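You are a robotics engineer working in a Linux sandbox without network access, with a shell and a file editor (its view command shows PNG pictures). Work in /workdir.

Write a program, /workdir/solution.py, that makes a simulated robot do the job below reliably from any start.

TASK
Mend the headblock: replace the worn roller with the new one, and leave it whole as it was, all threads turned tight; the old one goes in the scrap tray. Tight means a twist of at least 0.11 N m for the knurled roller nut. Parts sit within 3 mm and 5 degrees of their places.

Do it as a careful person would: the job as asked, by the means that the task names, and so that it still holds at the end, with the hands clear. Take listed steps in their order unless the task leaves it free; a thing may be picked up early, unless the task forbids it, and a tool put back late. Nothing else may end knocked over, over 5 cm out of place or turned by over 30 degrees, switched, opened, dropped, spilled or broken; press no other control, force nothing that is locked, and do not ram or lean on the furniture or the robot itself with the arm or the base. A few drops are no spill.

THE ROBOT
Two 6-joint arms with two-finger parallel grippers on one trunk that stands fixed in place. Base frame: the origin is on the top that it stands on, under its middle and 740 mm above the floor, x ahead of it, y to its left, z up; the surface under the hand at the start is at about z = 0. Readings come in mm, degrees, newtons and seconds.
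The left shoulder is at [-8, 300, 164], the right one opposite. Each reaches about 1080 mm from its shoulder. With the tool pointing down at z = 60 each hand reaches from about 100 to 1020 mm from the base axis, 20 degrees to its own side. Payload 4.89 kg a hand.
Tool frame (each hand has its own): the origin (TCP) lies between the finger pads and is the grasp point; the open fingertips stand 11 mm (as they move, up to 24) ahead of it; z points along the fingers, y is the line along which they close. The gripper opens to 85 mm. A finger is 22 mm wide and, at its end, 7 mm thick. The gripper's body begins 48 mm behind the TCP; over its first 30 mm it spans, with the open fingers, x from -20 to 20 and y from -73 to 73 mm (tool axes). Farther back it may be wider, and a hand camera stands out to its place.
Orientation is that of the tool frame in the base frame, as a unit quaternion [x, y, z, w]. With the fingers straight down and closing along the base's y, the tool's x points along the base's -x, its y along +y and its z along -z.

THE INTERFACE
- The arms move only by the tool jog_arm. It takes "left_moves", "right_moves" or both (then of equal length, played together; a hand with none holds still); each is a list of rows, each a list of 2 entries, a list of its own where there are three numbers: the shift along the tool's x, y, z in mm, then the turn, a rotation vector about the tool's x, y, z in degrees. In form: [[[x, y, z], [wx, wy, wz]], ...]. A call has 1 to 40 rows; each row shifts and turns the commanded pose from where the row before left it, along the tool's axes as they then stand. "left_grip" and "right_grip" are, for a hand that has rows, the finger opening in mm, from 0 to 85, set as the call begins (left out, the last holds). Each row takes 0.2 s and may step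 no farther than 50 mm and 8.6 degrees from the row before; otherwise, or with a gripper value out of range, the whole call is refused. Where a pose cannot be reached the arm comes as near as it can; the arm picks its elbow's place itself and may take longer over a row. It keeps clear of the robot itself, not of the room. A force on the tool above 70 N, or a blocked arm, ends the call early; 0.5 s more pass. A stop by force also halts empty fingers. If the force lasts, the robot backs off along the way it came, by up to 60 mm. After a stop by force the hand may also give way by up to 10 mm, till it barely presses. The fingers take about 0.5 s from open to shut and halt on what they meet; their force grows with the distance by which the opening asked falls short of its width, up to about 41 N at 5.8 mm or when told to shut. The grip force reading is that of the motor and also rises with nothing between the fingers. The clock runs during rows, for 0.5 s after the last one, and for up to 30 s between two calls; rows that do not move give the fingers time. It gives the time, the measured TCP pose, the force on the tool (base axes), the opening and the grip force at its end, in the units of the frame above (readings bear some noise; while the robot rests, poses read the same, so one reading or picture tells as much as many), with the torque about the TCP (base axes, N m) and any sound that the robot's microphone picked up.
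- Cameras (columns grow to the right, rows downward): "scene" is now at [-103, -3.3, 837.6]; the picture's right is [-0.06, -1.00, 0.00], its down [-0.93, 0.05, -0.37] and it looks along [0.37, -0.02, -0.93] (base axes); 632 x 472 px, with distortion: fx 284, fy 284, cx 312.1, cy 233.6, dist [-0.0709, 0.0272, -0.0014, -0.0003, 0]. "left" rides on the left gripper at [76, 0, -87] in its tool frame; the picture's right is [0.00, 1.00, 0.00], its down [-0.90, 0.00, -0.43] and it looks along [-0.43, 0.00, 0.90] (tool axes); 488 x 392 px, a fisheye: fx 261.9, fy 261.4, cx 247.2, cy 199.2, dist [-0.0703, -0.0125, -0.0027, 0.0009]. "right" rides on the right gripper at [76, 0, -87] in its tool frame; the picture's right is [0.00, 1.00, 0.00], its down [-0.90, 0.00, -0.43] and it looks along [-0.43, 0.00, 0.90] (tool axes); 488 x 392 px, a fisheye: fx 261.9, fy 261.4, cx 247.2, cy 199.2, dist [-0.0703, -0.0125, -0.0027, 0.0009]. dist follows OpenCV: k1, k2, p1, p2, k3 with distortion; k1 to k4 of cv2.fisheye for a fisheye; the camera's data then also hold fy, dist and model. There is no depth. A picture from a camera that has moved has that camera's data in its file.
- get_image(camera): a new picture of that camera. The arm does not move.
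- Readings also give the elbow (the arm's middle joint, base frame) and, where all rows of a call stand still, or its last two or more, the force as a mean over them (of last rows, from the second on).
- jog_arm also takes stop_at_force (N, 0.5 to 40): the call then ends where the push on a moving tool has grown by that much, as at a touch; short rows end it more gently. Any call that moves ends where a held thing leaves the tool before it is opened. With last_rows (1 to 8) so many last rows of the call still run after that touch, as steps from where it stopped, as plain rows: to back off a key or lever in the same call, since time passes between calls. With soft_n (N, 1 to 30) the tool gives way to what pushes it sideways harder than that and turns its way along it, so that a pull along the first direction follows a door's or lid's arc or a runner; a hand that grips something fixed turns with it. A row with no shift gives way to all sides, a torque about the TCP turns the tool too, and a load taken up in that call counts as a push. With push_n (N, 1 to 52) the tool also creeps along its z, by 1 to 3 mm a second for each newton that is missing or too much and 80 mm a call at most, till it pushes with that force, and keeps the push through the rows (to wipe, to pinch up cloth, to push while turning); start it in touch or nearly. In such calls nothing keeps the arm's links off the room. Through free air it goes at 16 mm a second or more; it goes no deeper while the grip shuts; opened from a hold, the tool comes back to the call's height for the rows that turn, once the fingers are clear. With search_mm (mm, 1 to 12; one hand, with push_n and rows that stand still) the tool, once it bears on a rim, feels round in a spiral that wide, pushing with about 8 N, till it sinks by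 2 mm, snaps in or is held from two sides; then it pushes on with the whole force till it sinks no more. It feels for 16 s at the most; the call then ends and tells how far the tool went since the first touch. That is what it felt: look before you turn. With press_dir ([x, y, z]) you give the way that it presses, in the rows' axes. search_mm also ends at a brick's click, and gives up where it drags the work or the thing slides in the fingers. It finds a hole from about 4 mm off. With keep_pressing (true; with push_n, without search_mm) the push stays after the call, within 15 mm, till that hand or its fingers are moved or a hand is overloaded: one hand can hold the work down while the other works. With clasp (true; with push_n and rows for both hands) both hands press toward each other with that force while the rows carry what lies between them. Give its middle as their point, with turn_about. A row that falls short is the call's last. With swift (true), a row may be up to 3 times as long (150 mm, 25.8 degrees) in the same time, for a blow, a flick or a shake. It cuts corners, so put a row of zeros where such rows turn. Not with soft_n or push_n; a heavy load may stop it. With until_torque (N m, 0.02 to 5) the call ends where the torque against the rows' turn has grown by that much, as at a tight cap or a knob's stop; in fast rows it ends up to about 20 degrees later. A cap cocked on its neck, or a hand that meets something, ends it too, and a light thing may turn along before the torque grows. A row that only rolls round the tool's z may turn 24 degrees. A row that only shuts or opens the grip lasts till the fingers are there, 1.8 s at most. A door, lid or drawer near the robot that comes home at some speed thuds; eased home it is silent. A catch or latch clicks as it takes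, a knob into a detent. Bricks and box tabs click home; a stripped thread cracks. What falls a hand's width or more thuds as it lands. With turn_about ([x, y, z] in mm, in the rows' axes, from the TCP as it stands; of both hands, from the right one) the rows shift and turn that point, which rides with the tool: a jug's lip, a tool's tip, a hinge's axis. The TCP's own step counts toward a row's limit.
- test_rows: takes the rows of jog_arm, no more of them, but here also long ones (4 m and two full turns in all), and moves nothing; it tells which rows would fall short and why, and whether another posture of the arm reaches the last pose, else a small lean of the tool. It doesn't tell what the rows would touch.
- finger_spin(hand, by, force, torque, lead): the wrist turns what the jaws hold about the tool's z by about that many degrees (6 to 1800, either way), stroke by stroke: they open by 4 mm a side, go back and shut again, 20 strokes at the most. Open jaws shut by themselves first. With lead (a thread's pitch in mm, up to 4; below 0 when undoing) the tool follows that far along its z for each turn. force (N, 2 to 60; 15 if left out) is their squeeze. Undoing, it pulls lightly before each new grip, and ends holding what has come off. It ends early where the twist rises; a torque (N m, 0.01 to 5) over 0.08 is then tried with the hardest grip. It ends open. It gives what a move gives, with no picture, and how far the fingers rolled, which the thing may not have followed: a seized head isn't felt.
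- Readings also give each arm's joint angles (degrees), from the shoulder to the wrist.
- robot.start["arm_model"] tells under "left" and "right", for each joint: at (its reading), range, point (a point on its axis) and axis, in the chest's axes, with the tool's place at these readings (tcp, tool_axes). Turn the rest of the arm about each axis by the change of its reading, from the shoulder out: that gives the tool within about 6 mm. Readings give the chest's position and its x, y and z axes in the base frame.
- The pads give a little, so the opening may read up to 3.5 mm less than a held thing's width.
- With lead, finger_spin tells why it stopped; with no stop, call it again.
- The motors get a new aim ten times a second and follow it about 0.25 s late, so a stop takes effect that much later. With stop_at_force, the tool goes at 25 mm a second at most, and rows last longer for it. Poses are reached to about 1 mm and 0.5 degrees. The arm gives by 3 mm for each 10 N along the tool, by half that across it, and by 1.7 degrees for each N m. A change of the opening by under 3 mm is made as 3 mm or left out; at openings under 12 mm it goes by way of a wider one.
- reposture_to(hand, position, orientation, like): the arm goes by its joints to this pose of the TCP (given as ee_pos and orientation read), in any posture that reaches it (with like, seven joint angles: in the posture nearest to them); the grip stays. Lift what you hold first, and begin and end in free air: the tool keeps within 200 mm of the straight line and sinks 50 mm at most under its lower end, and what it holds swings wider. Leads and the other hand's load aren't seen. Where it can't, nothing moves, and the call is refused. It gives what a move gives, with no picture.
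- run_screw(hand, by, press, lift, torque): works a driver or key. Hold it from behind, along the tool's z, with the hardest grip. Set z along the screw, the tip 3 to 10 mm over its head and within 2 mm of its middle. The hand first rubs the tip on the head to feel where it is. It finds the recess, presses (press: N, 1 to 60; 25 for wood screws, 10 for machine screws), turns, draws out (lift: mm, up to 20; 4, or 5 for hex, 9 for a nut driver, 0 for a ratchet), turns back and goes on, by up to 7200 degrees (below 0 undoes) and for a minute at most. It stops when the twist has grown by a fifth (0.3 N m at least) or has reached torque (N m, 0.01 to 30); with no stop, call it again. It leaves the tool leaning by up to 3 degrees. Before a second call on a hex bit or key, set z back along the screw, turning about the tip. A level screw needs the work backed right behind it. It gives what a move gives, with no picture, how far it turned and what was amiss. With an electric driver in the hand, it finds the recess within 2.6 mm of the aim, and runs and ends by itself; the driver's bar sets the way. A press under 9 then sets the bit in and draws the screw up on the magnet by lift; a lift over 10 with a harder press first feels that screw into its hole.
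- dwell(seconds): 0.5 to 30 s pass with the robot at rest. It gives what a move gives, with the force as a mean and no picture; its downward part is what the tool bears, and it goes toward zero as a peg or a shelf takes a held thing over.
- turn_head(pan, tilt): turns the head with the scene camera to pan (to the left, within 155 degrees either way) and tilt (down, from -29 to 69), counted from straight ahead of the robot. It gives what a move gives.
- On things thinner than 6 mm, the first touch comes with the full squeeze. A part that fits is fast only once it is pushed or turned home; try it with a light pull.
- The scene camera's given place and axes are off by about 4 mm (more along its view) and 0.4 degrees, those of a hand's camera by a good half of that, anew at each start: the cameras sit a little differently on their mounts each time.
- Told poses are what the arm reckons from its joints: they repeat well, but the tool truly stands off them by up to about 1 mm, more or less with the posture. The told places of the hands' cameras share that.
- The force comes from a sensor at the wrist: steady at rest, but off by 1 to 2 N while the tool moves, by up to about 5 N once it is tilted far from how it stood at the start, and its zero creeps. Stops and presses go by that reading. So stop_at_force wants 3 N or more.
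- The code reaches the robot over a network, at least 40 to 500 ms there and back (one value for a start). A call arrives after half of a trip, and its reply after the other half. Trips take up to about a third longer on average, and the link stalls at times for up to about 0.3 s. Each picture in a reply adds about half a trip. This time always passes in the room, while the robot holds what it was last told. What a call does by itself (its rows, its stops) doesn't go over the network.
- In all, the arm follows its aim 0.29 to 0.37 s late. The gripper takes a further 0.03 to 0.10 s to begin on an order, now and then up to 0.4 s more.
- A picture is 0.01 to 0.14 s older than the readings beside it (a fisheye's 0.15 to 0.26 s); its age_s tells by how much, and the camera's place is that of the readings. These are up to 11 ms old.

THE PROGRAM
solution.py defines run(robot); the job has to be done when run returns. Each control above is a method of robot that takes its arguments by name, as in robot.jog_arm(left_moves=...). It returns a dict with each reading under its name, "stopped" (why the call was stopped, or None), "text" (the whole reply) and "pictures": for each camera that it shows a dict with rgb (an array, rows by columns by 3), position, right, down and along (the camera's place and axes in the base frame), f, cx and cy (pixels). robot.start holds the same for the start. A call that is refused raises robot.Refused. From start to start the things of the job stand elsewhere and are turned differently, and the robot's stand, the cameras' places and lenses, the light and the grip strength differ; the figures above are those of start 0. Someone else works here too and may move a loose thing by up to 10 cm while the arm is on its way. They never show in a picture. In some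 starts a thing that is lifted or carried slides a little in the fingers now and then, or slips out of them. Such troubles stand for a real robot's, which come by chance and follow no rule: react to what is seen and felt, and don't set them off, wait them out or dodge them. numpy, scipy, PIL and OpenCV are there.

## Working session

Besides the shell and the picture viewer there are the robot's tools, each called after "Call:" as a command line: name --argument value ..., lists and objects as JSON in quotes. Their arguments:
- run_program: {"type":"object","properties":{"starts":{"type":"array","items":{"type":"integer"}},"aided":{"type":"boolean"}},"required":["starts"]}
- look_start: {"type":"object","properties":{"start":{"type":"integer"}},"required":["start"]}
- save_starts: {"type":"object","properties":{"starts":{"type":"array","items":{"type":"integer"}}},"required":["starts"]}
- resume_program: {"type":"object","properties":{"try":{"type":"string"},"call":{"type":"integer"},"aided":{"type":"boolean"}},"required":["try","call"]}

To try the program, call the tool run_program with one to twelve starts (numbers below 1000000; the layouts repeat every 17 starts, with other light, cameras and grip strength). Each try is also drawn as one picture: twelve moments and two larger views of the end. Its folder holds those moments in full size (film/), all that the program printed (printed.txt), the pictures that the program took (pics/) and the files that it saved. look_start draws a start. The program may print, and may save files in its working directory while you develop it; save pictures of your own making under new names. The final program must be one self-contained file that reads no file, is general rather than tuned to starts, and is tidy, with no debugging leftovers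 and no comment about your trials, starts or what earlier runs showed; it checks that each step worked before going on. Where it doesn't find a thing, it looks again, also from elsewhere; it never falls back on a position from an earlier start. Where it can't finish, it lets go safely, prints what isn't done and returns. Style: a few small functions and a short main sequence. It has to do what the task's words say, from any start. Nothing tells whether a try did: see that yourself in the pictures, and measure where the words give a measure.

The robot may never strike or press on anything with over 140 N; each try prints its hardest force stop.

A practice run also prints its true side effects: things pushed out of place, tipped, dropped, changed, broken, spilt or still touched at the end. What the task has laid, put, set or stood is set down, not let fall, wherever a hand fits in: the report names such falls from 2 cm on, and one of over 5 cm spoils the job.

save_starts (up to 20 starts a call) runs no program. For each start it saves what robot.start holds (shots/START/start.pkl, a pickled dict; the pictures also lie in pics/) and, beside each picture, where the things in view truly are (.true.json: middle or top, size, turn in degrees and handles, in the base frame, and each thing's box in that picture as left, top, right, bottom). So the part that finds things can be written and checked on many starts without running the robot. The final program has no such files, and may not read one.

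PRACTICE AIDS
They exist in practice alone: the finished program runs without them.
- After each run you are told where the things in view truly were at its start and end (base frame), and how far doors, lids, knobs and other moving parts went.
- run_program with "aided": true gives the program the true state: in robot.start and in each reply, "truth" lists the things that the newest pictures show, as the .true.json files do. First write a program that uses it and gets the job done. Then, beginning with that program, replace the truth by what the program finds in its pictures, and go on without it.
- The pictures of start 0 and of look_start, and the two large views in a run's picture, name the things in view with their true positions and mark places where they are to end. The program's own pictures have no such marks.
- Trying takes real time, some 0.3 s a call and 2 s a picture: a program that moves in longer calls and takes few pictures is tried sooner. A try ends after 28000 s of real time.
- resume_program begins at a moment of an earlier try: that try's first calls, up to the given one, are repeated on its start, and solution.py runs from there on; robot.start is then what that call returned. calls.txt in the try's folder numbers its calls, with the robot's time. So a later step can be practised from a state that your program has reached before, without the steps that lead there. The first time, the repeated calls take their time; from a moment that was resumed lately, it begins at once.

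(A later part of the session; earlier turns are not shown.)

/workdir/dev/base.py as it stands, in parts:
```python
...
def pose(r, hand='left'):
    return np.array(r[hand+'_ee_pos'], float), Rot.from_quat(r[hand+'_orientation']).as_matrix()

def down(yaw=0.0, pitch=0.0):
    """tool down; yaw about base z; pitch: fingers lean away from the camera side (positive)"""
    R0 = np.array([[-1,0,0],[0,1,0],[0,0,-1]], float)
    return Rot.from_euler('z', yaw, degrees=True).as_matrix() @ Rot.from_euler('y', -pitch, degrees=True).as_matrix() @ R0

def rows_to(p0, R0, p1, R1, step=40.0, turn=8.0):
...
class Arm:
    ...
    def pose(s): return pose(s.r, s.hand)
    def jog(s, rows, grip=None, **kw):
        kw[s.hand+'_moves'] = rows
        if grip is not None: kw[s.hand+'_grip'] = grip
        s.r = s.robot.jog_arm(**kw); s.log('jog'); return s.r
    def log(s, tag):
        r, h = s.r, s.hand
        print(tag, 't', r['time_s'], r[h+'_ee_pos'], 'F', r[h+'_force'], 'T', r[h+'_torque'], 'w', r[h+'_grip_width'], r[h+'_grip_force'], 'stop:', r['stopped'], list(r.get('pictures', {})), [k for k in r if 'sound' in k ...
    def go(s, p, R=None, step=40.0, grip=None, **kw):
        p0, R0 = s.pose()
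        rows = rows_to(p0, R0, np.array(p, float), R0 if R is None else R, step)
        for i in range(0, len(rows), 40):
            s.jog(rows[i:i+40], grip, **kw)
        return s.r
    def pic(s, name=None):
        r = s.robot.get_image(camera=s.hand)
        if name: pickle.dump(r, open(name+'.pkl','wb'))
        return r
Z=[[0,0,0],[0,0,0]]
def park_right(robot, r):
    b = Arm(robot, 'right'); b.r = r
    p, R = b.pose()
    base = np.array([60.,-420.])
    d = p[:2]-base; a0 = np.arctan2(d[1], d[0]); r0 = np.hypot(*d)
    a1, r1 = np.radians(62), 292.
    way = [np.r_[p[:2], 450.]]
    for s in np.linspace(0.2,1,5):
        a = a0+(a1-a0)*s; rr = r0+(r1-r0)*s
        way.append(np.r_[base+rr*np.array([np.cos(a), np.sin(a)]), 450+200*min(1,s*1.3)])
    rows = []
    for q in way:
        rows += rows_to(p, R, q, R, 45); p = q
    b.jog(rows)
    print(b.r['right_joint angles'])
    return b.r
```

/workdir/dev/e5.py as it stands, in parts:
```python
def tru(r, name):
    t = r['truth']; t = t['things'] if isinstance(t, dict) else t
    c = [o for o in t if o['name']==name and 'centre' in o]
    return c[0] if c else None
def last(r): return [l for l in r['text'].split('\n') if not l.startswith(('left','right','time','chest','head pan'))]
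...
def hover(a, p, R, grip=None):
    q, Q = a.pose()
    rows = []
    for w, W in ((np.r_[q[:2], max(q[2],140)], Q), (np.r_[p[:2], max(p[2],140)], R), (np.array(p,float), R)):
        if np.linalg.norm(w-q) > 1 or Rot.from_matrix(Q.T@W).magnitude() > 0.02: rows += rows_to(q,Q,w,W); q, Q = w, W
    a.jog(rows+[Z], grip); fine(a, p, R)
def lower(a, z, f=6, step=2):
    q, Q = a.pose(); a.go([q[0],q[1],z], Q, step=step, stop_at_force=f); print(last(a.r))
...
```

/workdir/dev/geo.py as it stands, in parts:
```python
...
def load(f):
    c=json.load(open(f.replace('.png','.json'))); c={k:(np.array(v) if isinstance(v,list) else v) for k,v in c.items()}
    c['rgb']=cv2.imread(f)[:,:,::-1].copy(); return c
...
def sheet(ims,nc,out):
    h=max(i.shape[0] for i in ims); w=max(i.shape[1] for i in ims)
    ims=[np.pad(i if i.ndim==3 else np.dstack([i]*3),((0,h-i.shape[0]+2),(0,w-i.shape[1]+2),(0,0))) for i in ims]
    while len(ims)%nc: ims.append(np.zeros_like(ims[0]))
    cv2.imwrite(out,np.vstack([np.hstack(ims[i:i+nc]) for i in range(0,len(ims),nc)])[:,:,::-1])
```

```bash
cd /workdir; R=runs/006_start1; sed -n '138,145p;164,173p' $R/printed.txt | cut -c1-110; python3 -c "
import sys,glob; sys.path.insert(0,'dev')
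from geo import *
fs=sorted(glob.glob('$R/pics/*left.png'))
ims=[]
for f in fs[-18:-3]:
    c=load(f); im=cv2.resize(c['rgb'][130:300,165:335],None,fx=2.2,fy=2.2,interpolation=cv2.INTER_CUBIC).copy()
    cv2.putText(im,f[-12:-9]+' z%.1f'%(c['position'][2]-86.5),(5,15),0,0.5,(255,255,0),1); ims.append(im)
sheet(ims,5,'v/m0.png')
"
```

```text
jog t 416.3 [203.2, -208.8, 105.3] F [0.6, 0.2, 0.7] T [-0.04, 0.09, 0.02] w 34.1 30.9 stop: None [] []
jog t 417.6 [203.0, -207.6, 106.3] F [0.4, 0.1, 0.4] T [-0.03, 0.05, 0.0] w 34.1 30.9 stop: None [] []
jog t 418.9 [202.8, -207.7, 106.0] F [0.4, -0.4, 0.3] T [0.05, 0.04, 0.0] w 34.1 30.8 stop: None [] []
jog t 420.1 [202.8, -207.6, 106.1] F [0.5, -0.5, 0.3] T [0.07, 0.07, 0.0] w 34.1 30.4 stop: None [] []
jog t 423.1 [202.9, -208.2, 91.1] F [1.0, 0.0, 0.4] T [0.02, 0.12, 0.02] w 34.1 30.6 stop: stopped in row 11 (
["stopped in row 11 (left hand): the force on the tool changed by as much as was asked; the commanded pose now
jog t 424.7 [202.9, -208.2, 91.0] F [0.7, 0.0, 0.1] T [-0.03, 0.09, 0.02] w 42.0 0.1 stop: None [] []
jog t 426.2 [202.7, -208.0, 140.2] F [0.4, -0.3, -0.3] T [0.02, 0.04, 0.0] w 42.0 0.2 stop: None [] []
jog t 455.4 [203.9, -208.1, 125.0] F [0.0, -0.3, -0.1] T [0.0, -0.01, 0.02] w 21.6 30.7 stop: None [] []
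jog t 456.6 [202.5, -208.1, 124.8] F [0.9, -0.2, 0.0] T [0.01, 0.11, 0.01] w 21.6 30.5 stop: None [] []
jog t 458.3 [203.3, -207.3, 105.0] F [0.2, 0.3, 0.6] T [-0.07, 0.01, 0.03] w 21.6 31.1 stop: None [] []
jog t 459.5 [202.4, -208.6, 104.9] F [0.2, 0.1, 0.6] T [-0.03, 0.01, 0.02] w 21.6 31.0 stop: None [] []
jog t 460.8 [203.6, -208.4, 105.1] F [0.2, 0.4, 0.6] T [-0.07, 0.01, 0.0] w 21.6 31.4 stop: None [] []
jog t 462.0 [203.4, -207.4, 104.9] F [0.8, 0.3, 0.4] T [-0.06, 0.08, 0.01] w 21.6 31.2 stop: None [] []
jog t 463.4 [203.2, -207.7, 104.7] F [0.7, 0.0, 1.0] T [-0.03, 0.04, 0.0] w 21.6 31.2 stop: stopped in row 3 (
["stopped in row 3 (left hand): the force on the tool changed by as much as was asked; the commanded pose now 
jog t 465.1 [203.1, -207.6, 104.7] F [0.5, 0.0, 0.6] T [-0.02, 0.04, 0.01] w 33.6 0.1 stop: None [] []
jog t 466.3 [203.1, -207.2, 139.9] F [1.0, 0.1, 0.2] T [-0.04, 0.13, 0.0] w 33.6 0.1 stop: None [] []
```

View /workdir/v/m0.png

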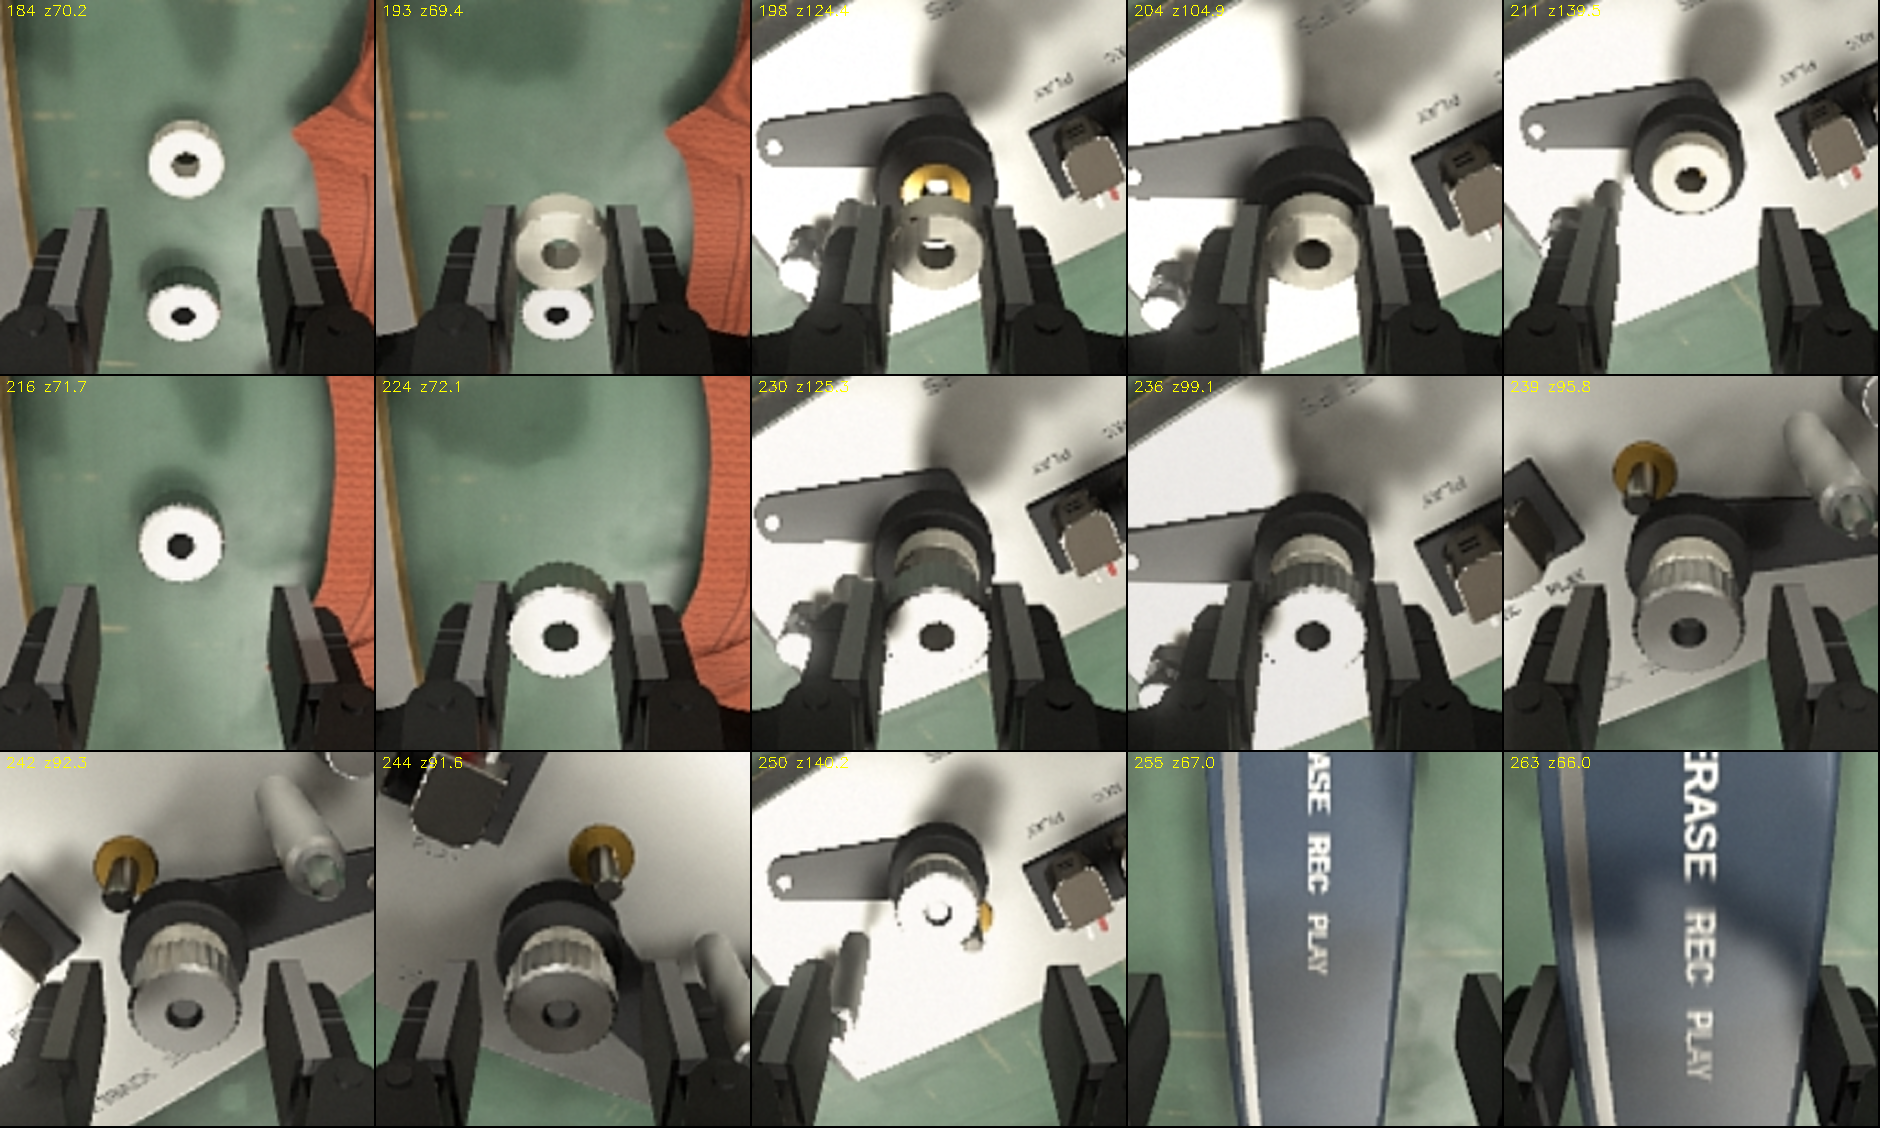

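```bash
cd /workdir; R=runs/006_start1; grep -E ' 4(0[5-9]|1[0-9]|2[0-4])\.' $R/calls.txt; python3 - <<'EOF'
s=open('/workdir/dev/e5.py').read().split('def run(robot):')[0]
open('/workdir/dev/h5.py','w').write(s)
EOF
cat > dev/e6.py <<'EOF'
def run(robot):
    a = Arm(robot); a.jog([Z]); R = down(-30); s = np.array([203,-208.])
    print('small moves')
    for d in ([.2,0,0],[.2,0,0],[.2,0,0],[-.2,0,0],[-.2,0,0],[-.2,0,0],[0,.1,0],[0,.1,0],[0,-.1,0],[0,-.1,0],[0,-.5,0],[0,.5,0]):
        a.jog([[(R.T@np.array(d)).tolist(),[0,0,0]],Z]); print('   ',d)
    print('insert')
    lower(a, 60, step=2); a.pic()
    for i in range(3):
        a.jog([Z]*3, push_n=10, search_mm=3); print(last(a.r))
        if a.pose()[0][2] < 67: break
    a.pic(); a.jog([Z], grip=42); hover(a, [*s,140], R); print(tru(a.pic(),'new roller'), tru(a.pic(),'headblock'))
EOF
cat dev/base.py dev/h5.py dev/e6.py > solution.py
```

```text
136 407.3 s jog_arm
137 407.5 s get_image
138 410.9 s jog_arm
139 412.2 s jog_arm
140 413.4 s jog_arm
141 414.7 s jog_arm
142 414.9 s get_image
143 416.3 s jog_arm
144 417.6 s jog_arm
145 418.9 s jog_arm
146 420.1 s jog_arm
147 423.1 s jog_arm
148 423.3 s get_image
149 424.7 s jog_arm
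```

Call:
resume_program --try "006_start1" --call 146 --aided true

```text
start 1: the program ran to its end; ended at 458 s after 25 calls; force stops 0; side effects: none; picture: runs/007_start1/film.png
truly, at the start (base frame, mm): new roller middle [165.0, 58.0, 23.0], turned -92.0 degrees; head cover middle [213.0, -170.0, 95.0], turned -90.0 degrees; worn roller middle [203.0, -208.0, 46.0], turned -90.0 degrees; scrap tray top [215.0, 245.0, 19.0], turned -90.0 degrees; crew t-shirt middle [509.0, 40.0, 11.0], its own corners (two of the hem, then the upper outer ends) [[389.0, 16.0, 11.0], [389.0, 83.0, 8.0], [480.0, 112.0, 9.0], [477.0, -33.0, 11.0]], the middle of its top edge [385.0, 39.0, 7.0], 26% lying open; headblock leaflet middle [493.0, -324.0, 133.0], turned -95.0 degrees; headblock middle [215.0, -170.0, 56.0], turned -90.0 degrees
truly, at the end (base frame, mm): new roller middle [202.0, -207.0, 46.0], turned -33.0 degrees; roller spacer middle [340.0, 86.0, 5.0], turned -150.0 degrees; knurled roller nut middle [339.0, 30.0, 7.0], turned -149.0 degrees; head cover middle [399.0, 260.0, 8.0], turned -90.0 degrees; worn roller middle [215.0, 247.0, 27.0], turned -150.0 degrees; scrap tray top [215.0, 245.0, 19.0], turned -90.0 degrees; headblock middle [214.0, -169.0, 56.0], turned -90.0 degrees; headblock board middle [215.0, 0.0, 8.0], turned -90.0 degrees; headblock leaflet middle [493.0, -324.0, 133.0], turned -95.0 degrees; crew t-shirt middle [509.0, 40.0, 11.0], its own corners (two of the hem, then the upper outer ends) [[389.0, 16.0, 11.0], [389.0, 83.0, 8.0], [480.0, 112.0, 9.0], [477.0, -33.0, 11.0]], the middle of its top edge [385.0, 39.0, 7.0], 26% lying open
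6.5] F [0.8, -0.3, -0.1] T [0.03, 0.08, 0.0] w 34.1 30.2 stop: None [] []
    [0, -0.1, 0]
jog t 433.9 [202.9, -207.8, 106.5] F [0.9, -0.3, 0.0] T [0.03, 0.11, 0.0] w 34.1 30.3 stop: None [] []
    [0, -0.1, 0]
jog t 435.1 [202.8, -208.8, 106.1] F [0.4, -0.8, -0.2] T [0.1, 0.06, 0.0] w 34.1 30.6 stop: None [] []
    [0, -0.5, 0]
jog t 436.4 [202.8, -208.8, 106.2] F [0.3, -0.7, -0.4] T [0.1, 0.04, 0.0] w 34.1 31.1 stop: None [] []
    [0, 0.5, 0]
insert
jog t 438.2 [202.7, -208.3, 101.6] F [1.1, 0.3, 0.7] T [0.02, 0.11, 0.01] w 34.1 30.3 stop: stopped in row 5 (left hand): the force on the tool changed by as much as was asked; the commanded pose now lies on the row's line, as far along as the tool got [] []
["stopped in row 5 (left hand): the force on the tool changed by as much as was asked; the commanded pose now lies on the row's line, as far along as the tool got"]
jog t 441.8 [202.7, -208.0, 91.0] F [0.5, -0.2, 1.3] T [0.04, -0.01, 0.02] w 34.1 30.7 stop: stopped in row 3 (left hand): it sank and bears again, or is held from two sides; the commanded pose is now the measured one [] []
['the left tool went since the first touch: [-0.4, 0.2, -10.3]', 'stopped in row 3 (left hand): it sank and bears again, or is held from two sides; the commanded pose is now the measured one']
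jog t 449.8 [202.8, -207.6, 65.3] F [0.3, 0.6, 0.8] T [-0.05, 0.08, 0.03] w 34.1 30.8 stop: stopped in row 3 (left hand): it sank and bears again, or is held from two sides; the commanded pose is now the measured one [] []
['the left tool went since the first touch: [0.4, 0.7, -25.7]', 'stopped in row 3 (left hand): it sank and bears again, or is held from two sides; the commanded pose is now the measured one']
jog t 451.4 [202.8, -207.7, 65.3] F [0.8, 0.2, 0.6] T [-0.06, 0.11, 0.02] w 42.0 0.2 stop: None [] []
jog t 452.9 [202.7, -207.4, 140.0] F [1.0, 0.0, 0.0] T [-0.02, 0.14, 0.0] w 42.0 0.2 stop: None [] []
jog t 454.1 [202.7, -208.4, 139.9] F [1.2, 0.2, -0.2] T [-0.05, 0.17, 0.02] w 42.0 0.1 stop: None [] []
jog t 455.4 [204.0, -208.3, 140.0] F [0.4, -0.2, -0.4] T [0.0, 0.05, 0.0] w 42.0 0.0 stop: None [] []
jog t 456.6 [202.6, -207.5, 139.8] F [1.0, -0.2, 0.2] T [0.03, 0.13, 0.0] w 42.0 0.1 stop: None [] []
{'name': 'new roller', 'centre': [202.0, -207.0, 46.0], 'size': [34.0, 34.0, 16.0], 'yaw': -33.0, 'tilt': 0, 'foot_top_z': [38.0, 54.0]} {'name': 'headblock', 'centre': [214.0, -169.0, 56.0], 'size': [250.0, 130.0, 81.0], 'yaw': -90.0, 'tilt': 0, 'foot_top_z': [15.0, 96.0]}
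```

```bash
cd /workdir; R=$(ls -d runs/* | tail -1); cut -c1-260 $R/printed.txt | sed 's/stop: None \[\] \[\]//' | head -60
```

```text
jog t 421.2 [202.7, -207.6, 106.2] F [0.4, -0.3, 0.0] T [0.04, 0.06, 0.0] w 34.1 31.1 
small moves
jog t 422.4 [202.7, -207.6, 106.2] F [0.6, -0.3, 0.1] T [0.05, 0.08, 0.0] w 34.1 31.3 
    [0.2, 0, 0]
jog t 423.7 [202.7, -207.7, 106.2] F [0.8, -0.4, 0.4] T [0.06, 0.12, 0.0] w 34.1 31.0 
    [0.2, 0, 0]
jog t 424.9 [204.0, -208.4, 105.8] F [0.3, -0.2, 0.0] T [0.01, 0.03, 0.01] w 34.1 30.3 
    [0.2, 0, 0]
jog t 426.2 [203.9, -208.4, 105.8] F [0.3, -0.1, 0.2] T [0.01, 0.03, 0.01] w 34.1 30.8 
    [-0.2, 0, 0]
jog t 427.5 [203.9, -208.4, 105.8] F [0.3, 0.0, 0.0] T [-0.02, 0.04, 0.0] w 34.1 31.1 
    [-0.2, 0, 0]
jog t 428.8 [202.9, -208.5, 106.4] F [0.9, 0.0, 0.2] T [-0.02, 0.12, 0.0] w 34.1 31.2 
    [-0.2, 0, 0]
jog t 430.1 [202.9, -208.5, 106.4] F [0.7, 0.0, 0.3] T [-0.02, 0.08, 0.0] w 34.1 30.9 
    [0, 0.1, 0]
jog t 431.3 [202.9, -207.8, 106.6] F [0.9, -0.4, 0.3] T [0.05, 0.1, 0.01] w 34.1 30.8 
    [0, 0.1, 0]
jog t 432.6 [202.9, -207.8, 106.5] F [0.8, -0.3, -0.1] T [0.03, 0.08, 0.0] w 34.1 30.2 
    [0, -0.1, 0]
jog t 433.9 [202.9, -207.8, 106.5] F [0.9, -0.3, 0.0] T [0.03, 0.11, 0.0] w 34.1 30.3 
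    [0, -0.1, 0]
jog t 435.1 [202.8, -208.8, 106.1] F [0.4, -0.8, -0.2] T [0.1, 0.06, 0.0] w 34.1 30.6 
    [0, -0.5, 0]
jog t 436.4 [202.8, -208.8, 106.2] F [0.3, -0.7, -0.4] T [0.1, 0.04, 0.0] w 34.1 31.1 
    [0, 0.5, 0]
insert
jog t 438.2 [202.7, -208.3, 101.6] F [1.1, 0.3, 0.7] T [0.02, 0.11, 0.01] w 34.1 30.3 stop: stopped in row 5 (left hand): the force on the tool changed by as much as was asked; the commanded pose now lies on the row's line, as far along as the tool got [] []
["stopped in row 5 (left hand): the force on the tool changed by as much as was asked; the commanded pose now lies on the row's line, as far along as the tool got"]
jog t 441.8 [202.7, -208.0, 91.0] F [0.5, -0.2, 1.3] T [0.04, -0.01, 0.02] w 34.1 30.7 stop: stopped in row 3 (left hand): it sank and bears again, or is held from two sides; the commanded pose is now the measured one [] []
['the left tool went since the first touch: [-0.4, 0.2, -10.3]', 'stopped in row 3 (left hand): it sank and bears again, or is held from two sides; the commanded pose is now the measured one']
jog t 449.8 [202.8, -207.6, 65.3] F [0.3, 0.6, 0.8] T [-0.05, 0.08, 0.03] w 34.1 30.8 stop: stopped in row 3 (left hand): it sank and bears again, or is held from two sides; the commanded pose is now the measured one [] []
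['the left tool went since the first touch: [0.4, 0.7, -25.7]', 'stopped in row 3 (left hand): it sank and bears again, or is held from two sides; the commanded pose is now the measured one']
jog t 451.4 [202.8, -207.7, 65.3] F [0.8, 0.2, 0.6] T [-0.06, 0.11, 0.02] w 42.0 0.2 
jog t 452.9 [202.7, -207.4, 140.0] F [1.0, 0.0, 0.0] T [-0.02, 0.14, 0.0] w 42.0 0.2 
jog t 454.1 [202.7, -208.4, 139.9] F [1.2, 0.2, -0.2] T [-0.05, 0.17, 0.02] w 42.0 0.1 
jog t 455.4 [204.0, -208.3, 140.0] F [0.4, -0.2, -0.4] T [0.0, 0.05, 0.0] w 42.0 0.0 
jog t 456.6 [202.6, -207.5, 139.8] F [1.0, -0.2, 0.2] T [0.03, 0.13, 0.0] w 42.0 0.1 
{'name': 'new roller', 'centre': [202.0, -207.0, 46.0], 'size': [34.0, 34.0, 16.0], 'yaw': -33.0, 'tilt': 0, 'foot_top_z': [38.0, 54.0]} {'name': 'headblock', 'centre': [214.0, -169.0, 56.0], 'size': [250.0, 130.0, 81.0], 'yaw': -90.0, 'tilt': 0, 'foot_top_z':
```

```bash
cd /workdir; python3 - <<'EOF'
s=open('/workdir/dev/base.py').read()
s=s.replace("""        print(tag, 't', r['time_s'], r[h+'_ee_pos'], 'F', r[h+'_force'], 'T', r[h+'_torque'], 'w', r[h+'_grip_width'], r[h+'_grip_force'], 'stop:', r['stopped'], list(r.get('pictures', {})), [k for k in r if 'sound' in k and r[k]])""",
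"""        ex = [l[:110] for l in r['text'].split('\\n') if not l.startswith(('left','right','time','chest','head pan'))]
        if ex or tag!='jog': print(tag, 't', r['time_s'], r[h+'_ee_pos'], 'F', r[h+'_force'], 'w', r[h+'_grip_width'], r[h+'_grip_force'], ex)""")
s=s.replace("""        if name: pickle.dump(r, open(name+'.pkl','wb'))
""","""        if name: pickle.dump(dict(r, state=s.r), open(name+'.pkl','wb'))
""").replace("    print(b.r['right_joint angles'])\n","")
open('/workdir/dev/base.py','w').write(s)
EOF
cat > dev/e7.py <<'EOF'
T = {}
def see(a, tag):
    r = a.pic(tag); t = r['truth']; t = t['things'] if isinstance(t, dict) else t
    for o in t:
        if 'centre' in o:
            if o['name'] in T and o['name'] in ('headblock','scrap tray') and np.linalg.norm(np.subtract(o['centre'],T[o['name']]['centre']))>2: print('MOVED', tag, o)
            T[o['name']] = o
        elif 'top' in o: T['tray'] = o
def xy(n): return np.array(T[n]['centre'][:2])
def hover(a, p, R, grip=None):
    q, Q = a.pose(); rows = []
    for w, W in ((np.r_[q[:2], max(q[2],140)], Q), (np.r_[p[:2], max(p[2],140)], R), (np.array(p,float), R)):
        if np.linalg.norm(w-q) > 1 or Rot.from_matrix(Q.T@W).magnitude() > 0.02: rows += rows_to(q,Q,w,W); q, Q = w, W
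    a.jog(rows+[Z], grip)
    if a.r['stopped']: raise RuntimeError('stopped')
def lower(a, z, f=6, step=2):
    q, Q = a.pose(); a.go([q[0],q[1],z], Q, step=step, stop_at_force=f)
def put(a, p, z, R, w):
    hover(a, [*p, z+10], R); lower(a, z-5, step=1.5); a.jog([Z], grip=w)
def take(a, where, z, R, w, tag):
    hover(a, [*where(), z+60], R, w); see(a, tag+'_pre'); p = where(); print(tag, p)
    a.go([*p, z+18], R, step=15); lower(a, z, step=3); a.jog([Z], grip=0); see(a, tag+'_grip')
    q,Q = a.pose(); a.go(q+[0,0,30], Q, step=5); a.go(q+[0,0,50], Q); a.log('lifted'); see(a, tag+'_held')
def insert(a, z, tag, push=10):
    hover(a, [*shaft(),140], down(-30)); see(a, tag+'_over'); a.go([*shaft(),107], down(-30), step=15); see(a, tag+'_near')
    lower(a, z-3, step=2)
    for i in range(4):
        if a.pose()[0][2] < z+1.5: break
        a.jog([Z]*3, push_n=push, search_mm=3)
    see(a, tag+'_in')
def hbp(x, y):
    t = np.radians(T['headblock']['yaw']+90); return xy('headblock')+np.array([[np.cos(t),-np.sin(t)],[np.sin(t),np.cos(t)]])@[x,y]
def shaft(): return hbp(-12,-38)
def run(robot):
    a = Arm(robot)
    a.go([276,130,275], down(0))
    a.r = park_right(robot, a.r)
    see(a,'survey0'); a.go([276,-150,275], down(0)); a.jog([Z]); see(a,'survey1')
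    hb = xy('headblock'); R = down(-30)
    for yaw in (90, 0, -90):
        a.go([*hbp(-2,0),160], down(yaw), grip=85); a.jog([Z]); see(a,'cal%d'%yaw)
    take(a, lambda: hbp(-2,0), 109, down(-90), 70, 'cover')
    pc = hb+[185,430]
    put(a, pc, 22, down(-90), 66)
    for yaw in (90, -90, -30):
        hover(a, [*shaft(),140], down(yaw), 60); see(a,'open%d'%yaw)
    hover(a, [*shaft(),110], R, 38); lower(a, 91, step=3)
    for i in range(5):
        a.r = robot.finger_spin(hand='left', by=-900, force=25, lead=-1.25); a.log('spin')
        if a.r['left_grip_force'] > 5: break
    q,Q = a.pose(); a.go(q+[0,0,35], Q, step=5); see(a,'nut_held')
    pn = hb+[135,180]; ps = hb+[135,235]
    put(a, pn, 27, down(-90), 40)
    take(a, shaft, 79.5, R, 34, 'spacer'); put(a, ps, 25.5, down(-90), 36)
    take(a, shaft, 66, R, 42, 'worn')
    hover(a, [*T['tray']['top'][:2],140], down(-90)); see(a,'tray_pre')
    put(a, T['tray']['top'][:2], 47, down(-90), 42)
    hover(a, [*T['tray']['top'][:2],140], down(-90)); see(a,'tray_post')
    a.go([276,130,275], down(0), grip=85); a.jog([Z]); see(a,'survey2')
    a.go([276,-150,275], down(0)); a.jog([Z]); see(a,'survey3')
    for yaw in (180-1, 90, -90):
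        hover(a, [*xy('new roller'),120], down(yaw if yaw<100 else 0), 70); see(a,'new%d'%(yaw if yaw<100 else 0))
    if T['new roller']['tilt'] > 5: return
    take(a, lambda: xy('new roller'), 15+27, down(-90), 48, 'new')
    insert(a, 65, 'new'); a.jog([Z], grip=42)
    hover(a, [*shaft(),140], R); see(a,'new_on')
    take(a, lambda: xy('roller spacer'), 25.5, down(-90), 36, 'spacer2')
    insert(a, 79.5, 'spacer2'); a.jog([Z], grip=34)
    hover(a, [*shaft(),140], R); see(a,'spacer_on')
    take(a, lambda: xy('knurled roller nut'), 27, down(-90), 40, 'nut2')
    insert(a, 98, 'nut2', 6)
    for i in range(5):
        a.r = robot.finger_spin(hand='left', by=1080, force=25, lead=1.25, torque=0.16); a.log('spin')
        if a.r['stopped']: break
    hover(a, [*shaft(),140], R, 50); see(a,'nut_on'); print(T['knurled roller nut'])
    take(a, lambda: xy('head cover'), 22, down(-90), 68, 'cover2')
    hover(a, [*hbp(-2,0),140], down(-90)); see(a,'cover2_over'); a.go([*hbp(-2,0),122], down(-90), step=10); lower(a, 100, f=6, step=1)
    a.jog([Z]*5, push_n=30); a.log('push')
    a.jog([Z], grip=70)
    hover(a, [*hbp(-2,0),160], down(-90), 85); see(a,'final'); print(T['head cover'], T['headblock'])
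EOF
cat dev/base.py dev/e7.py > solution.py
```

```text
(no output)
```

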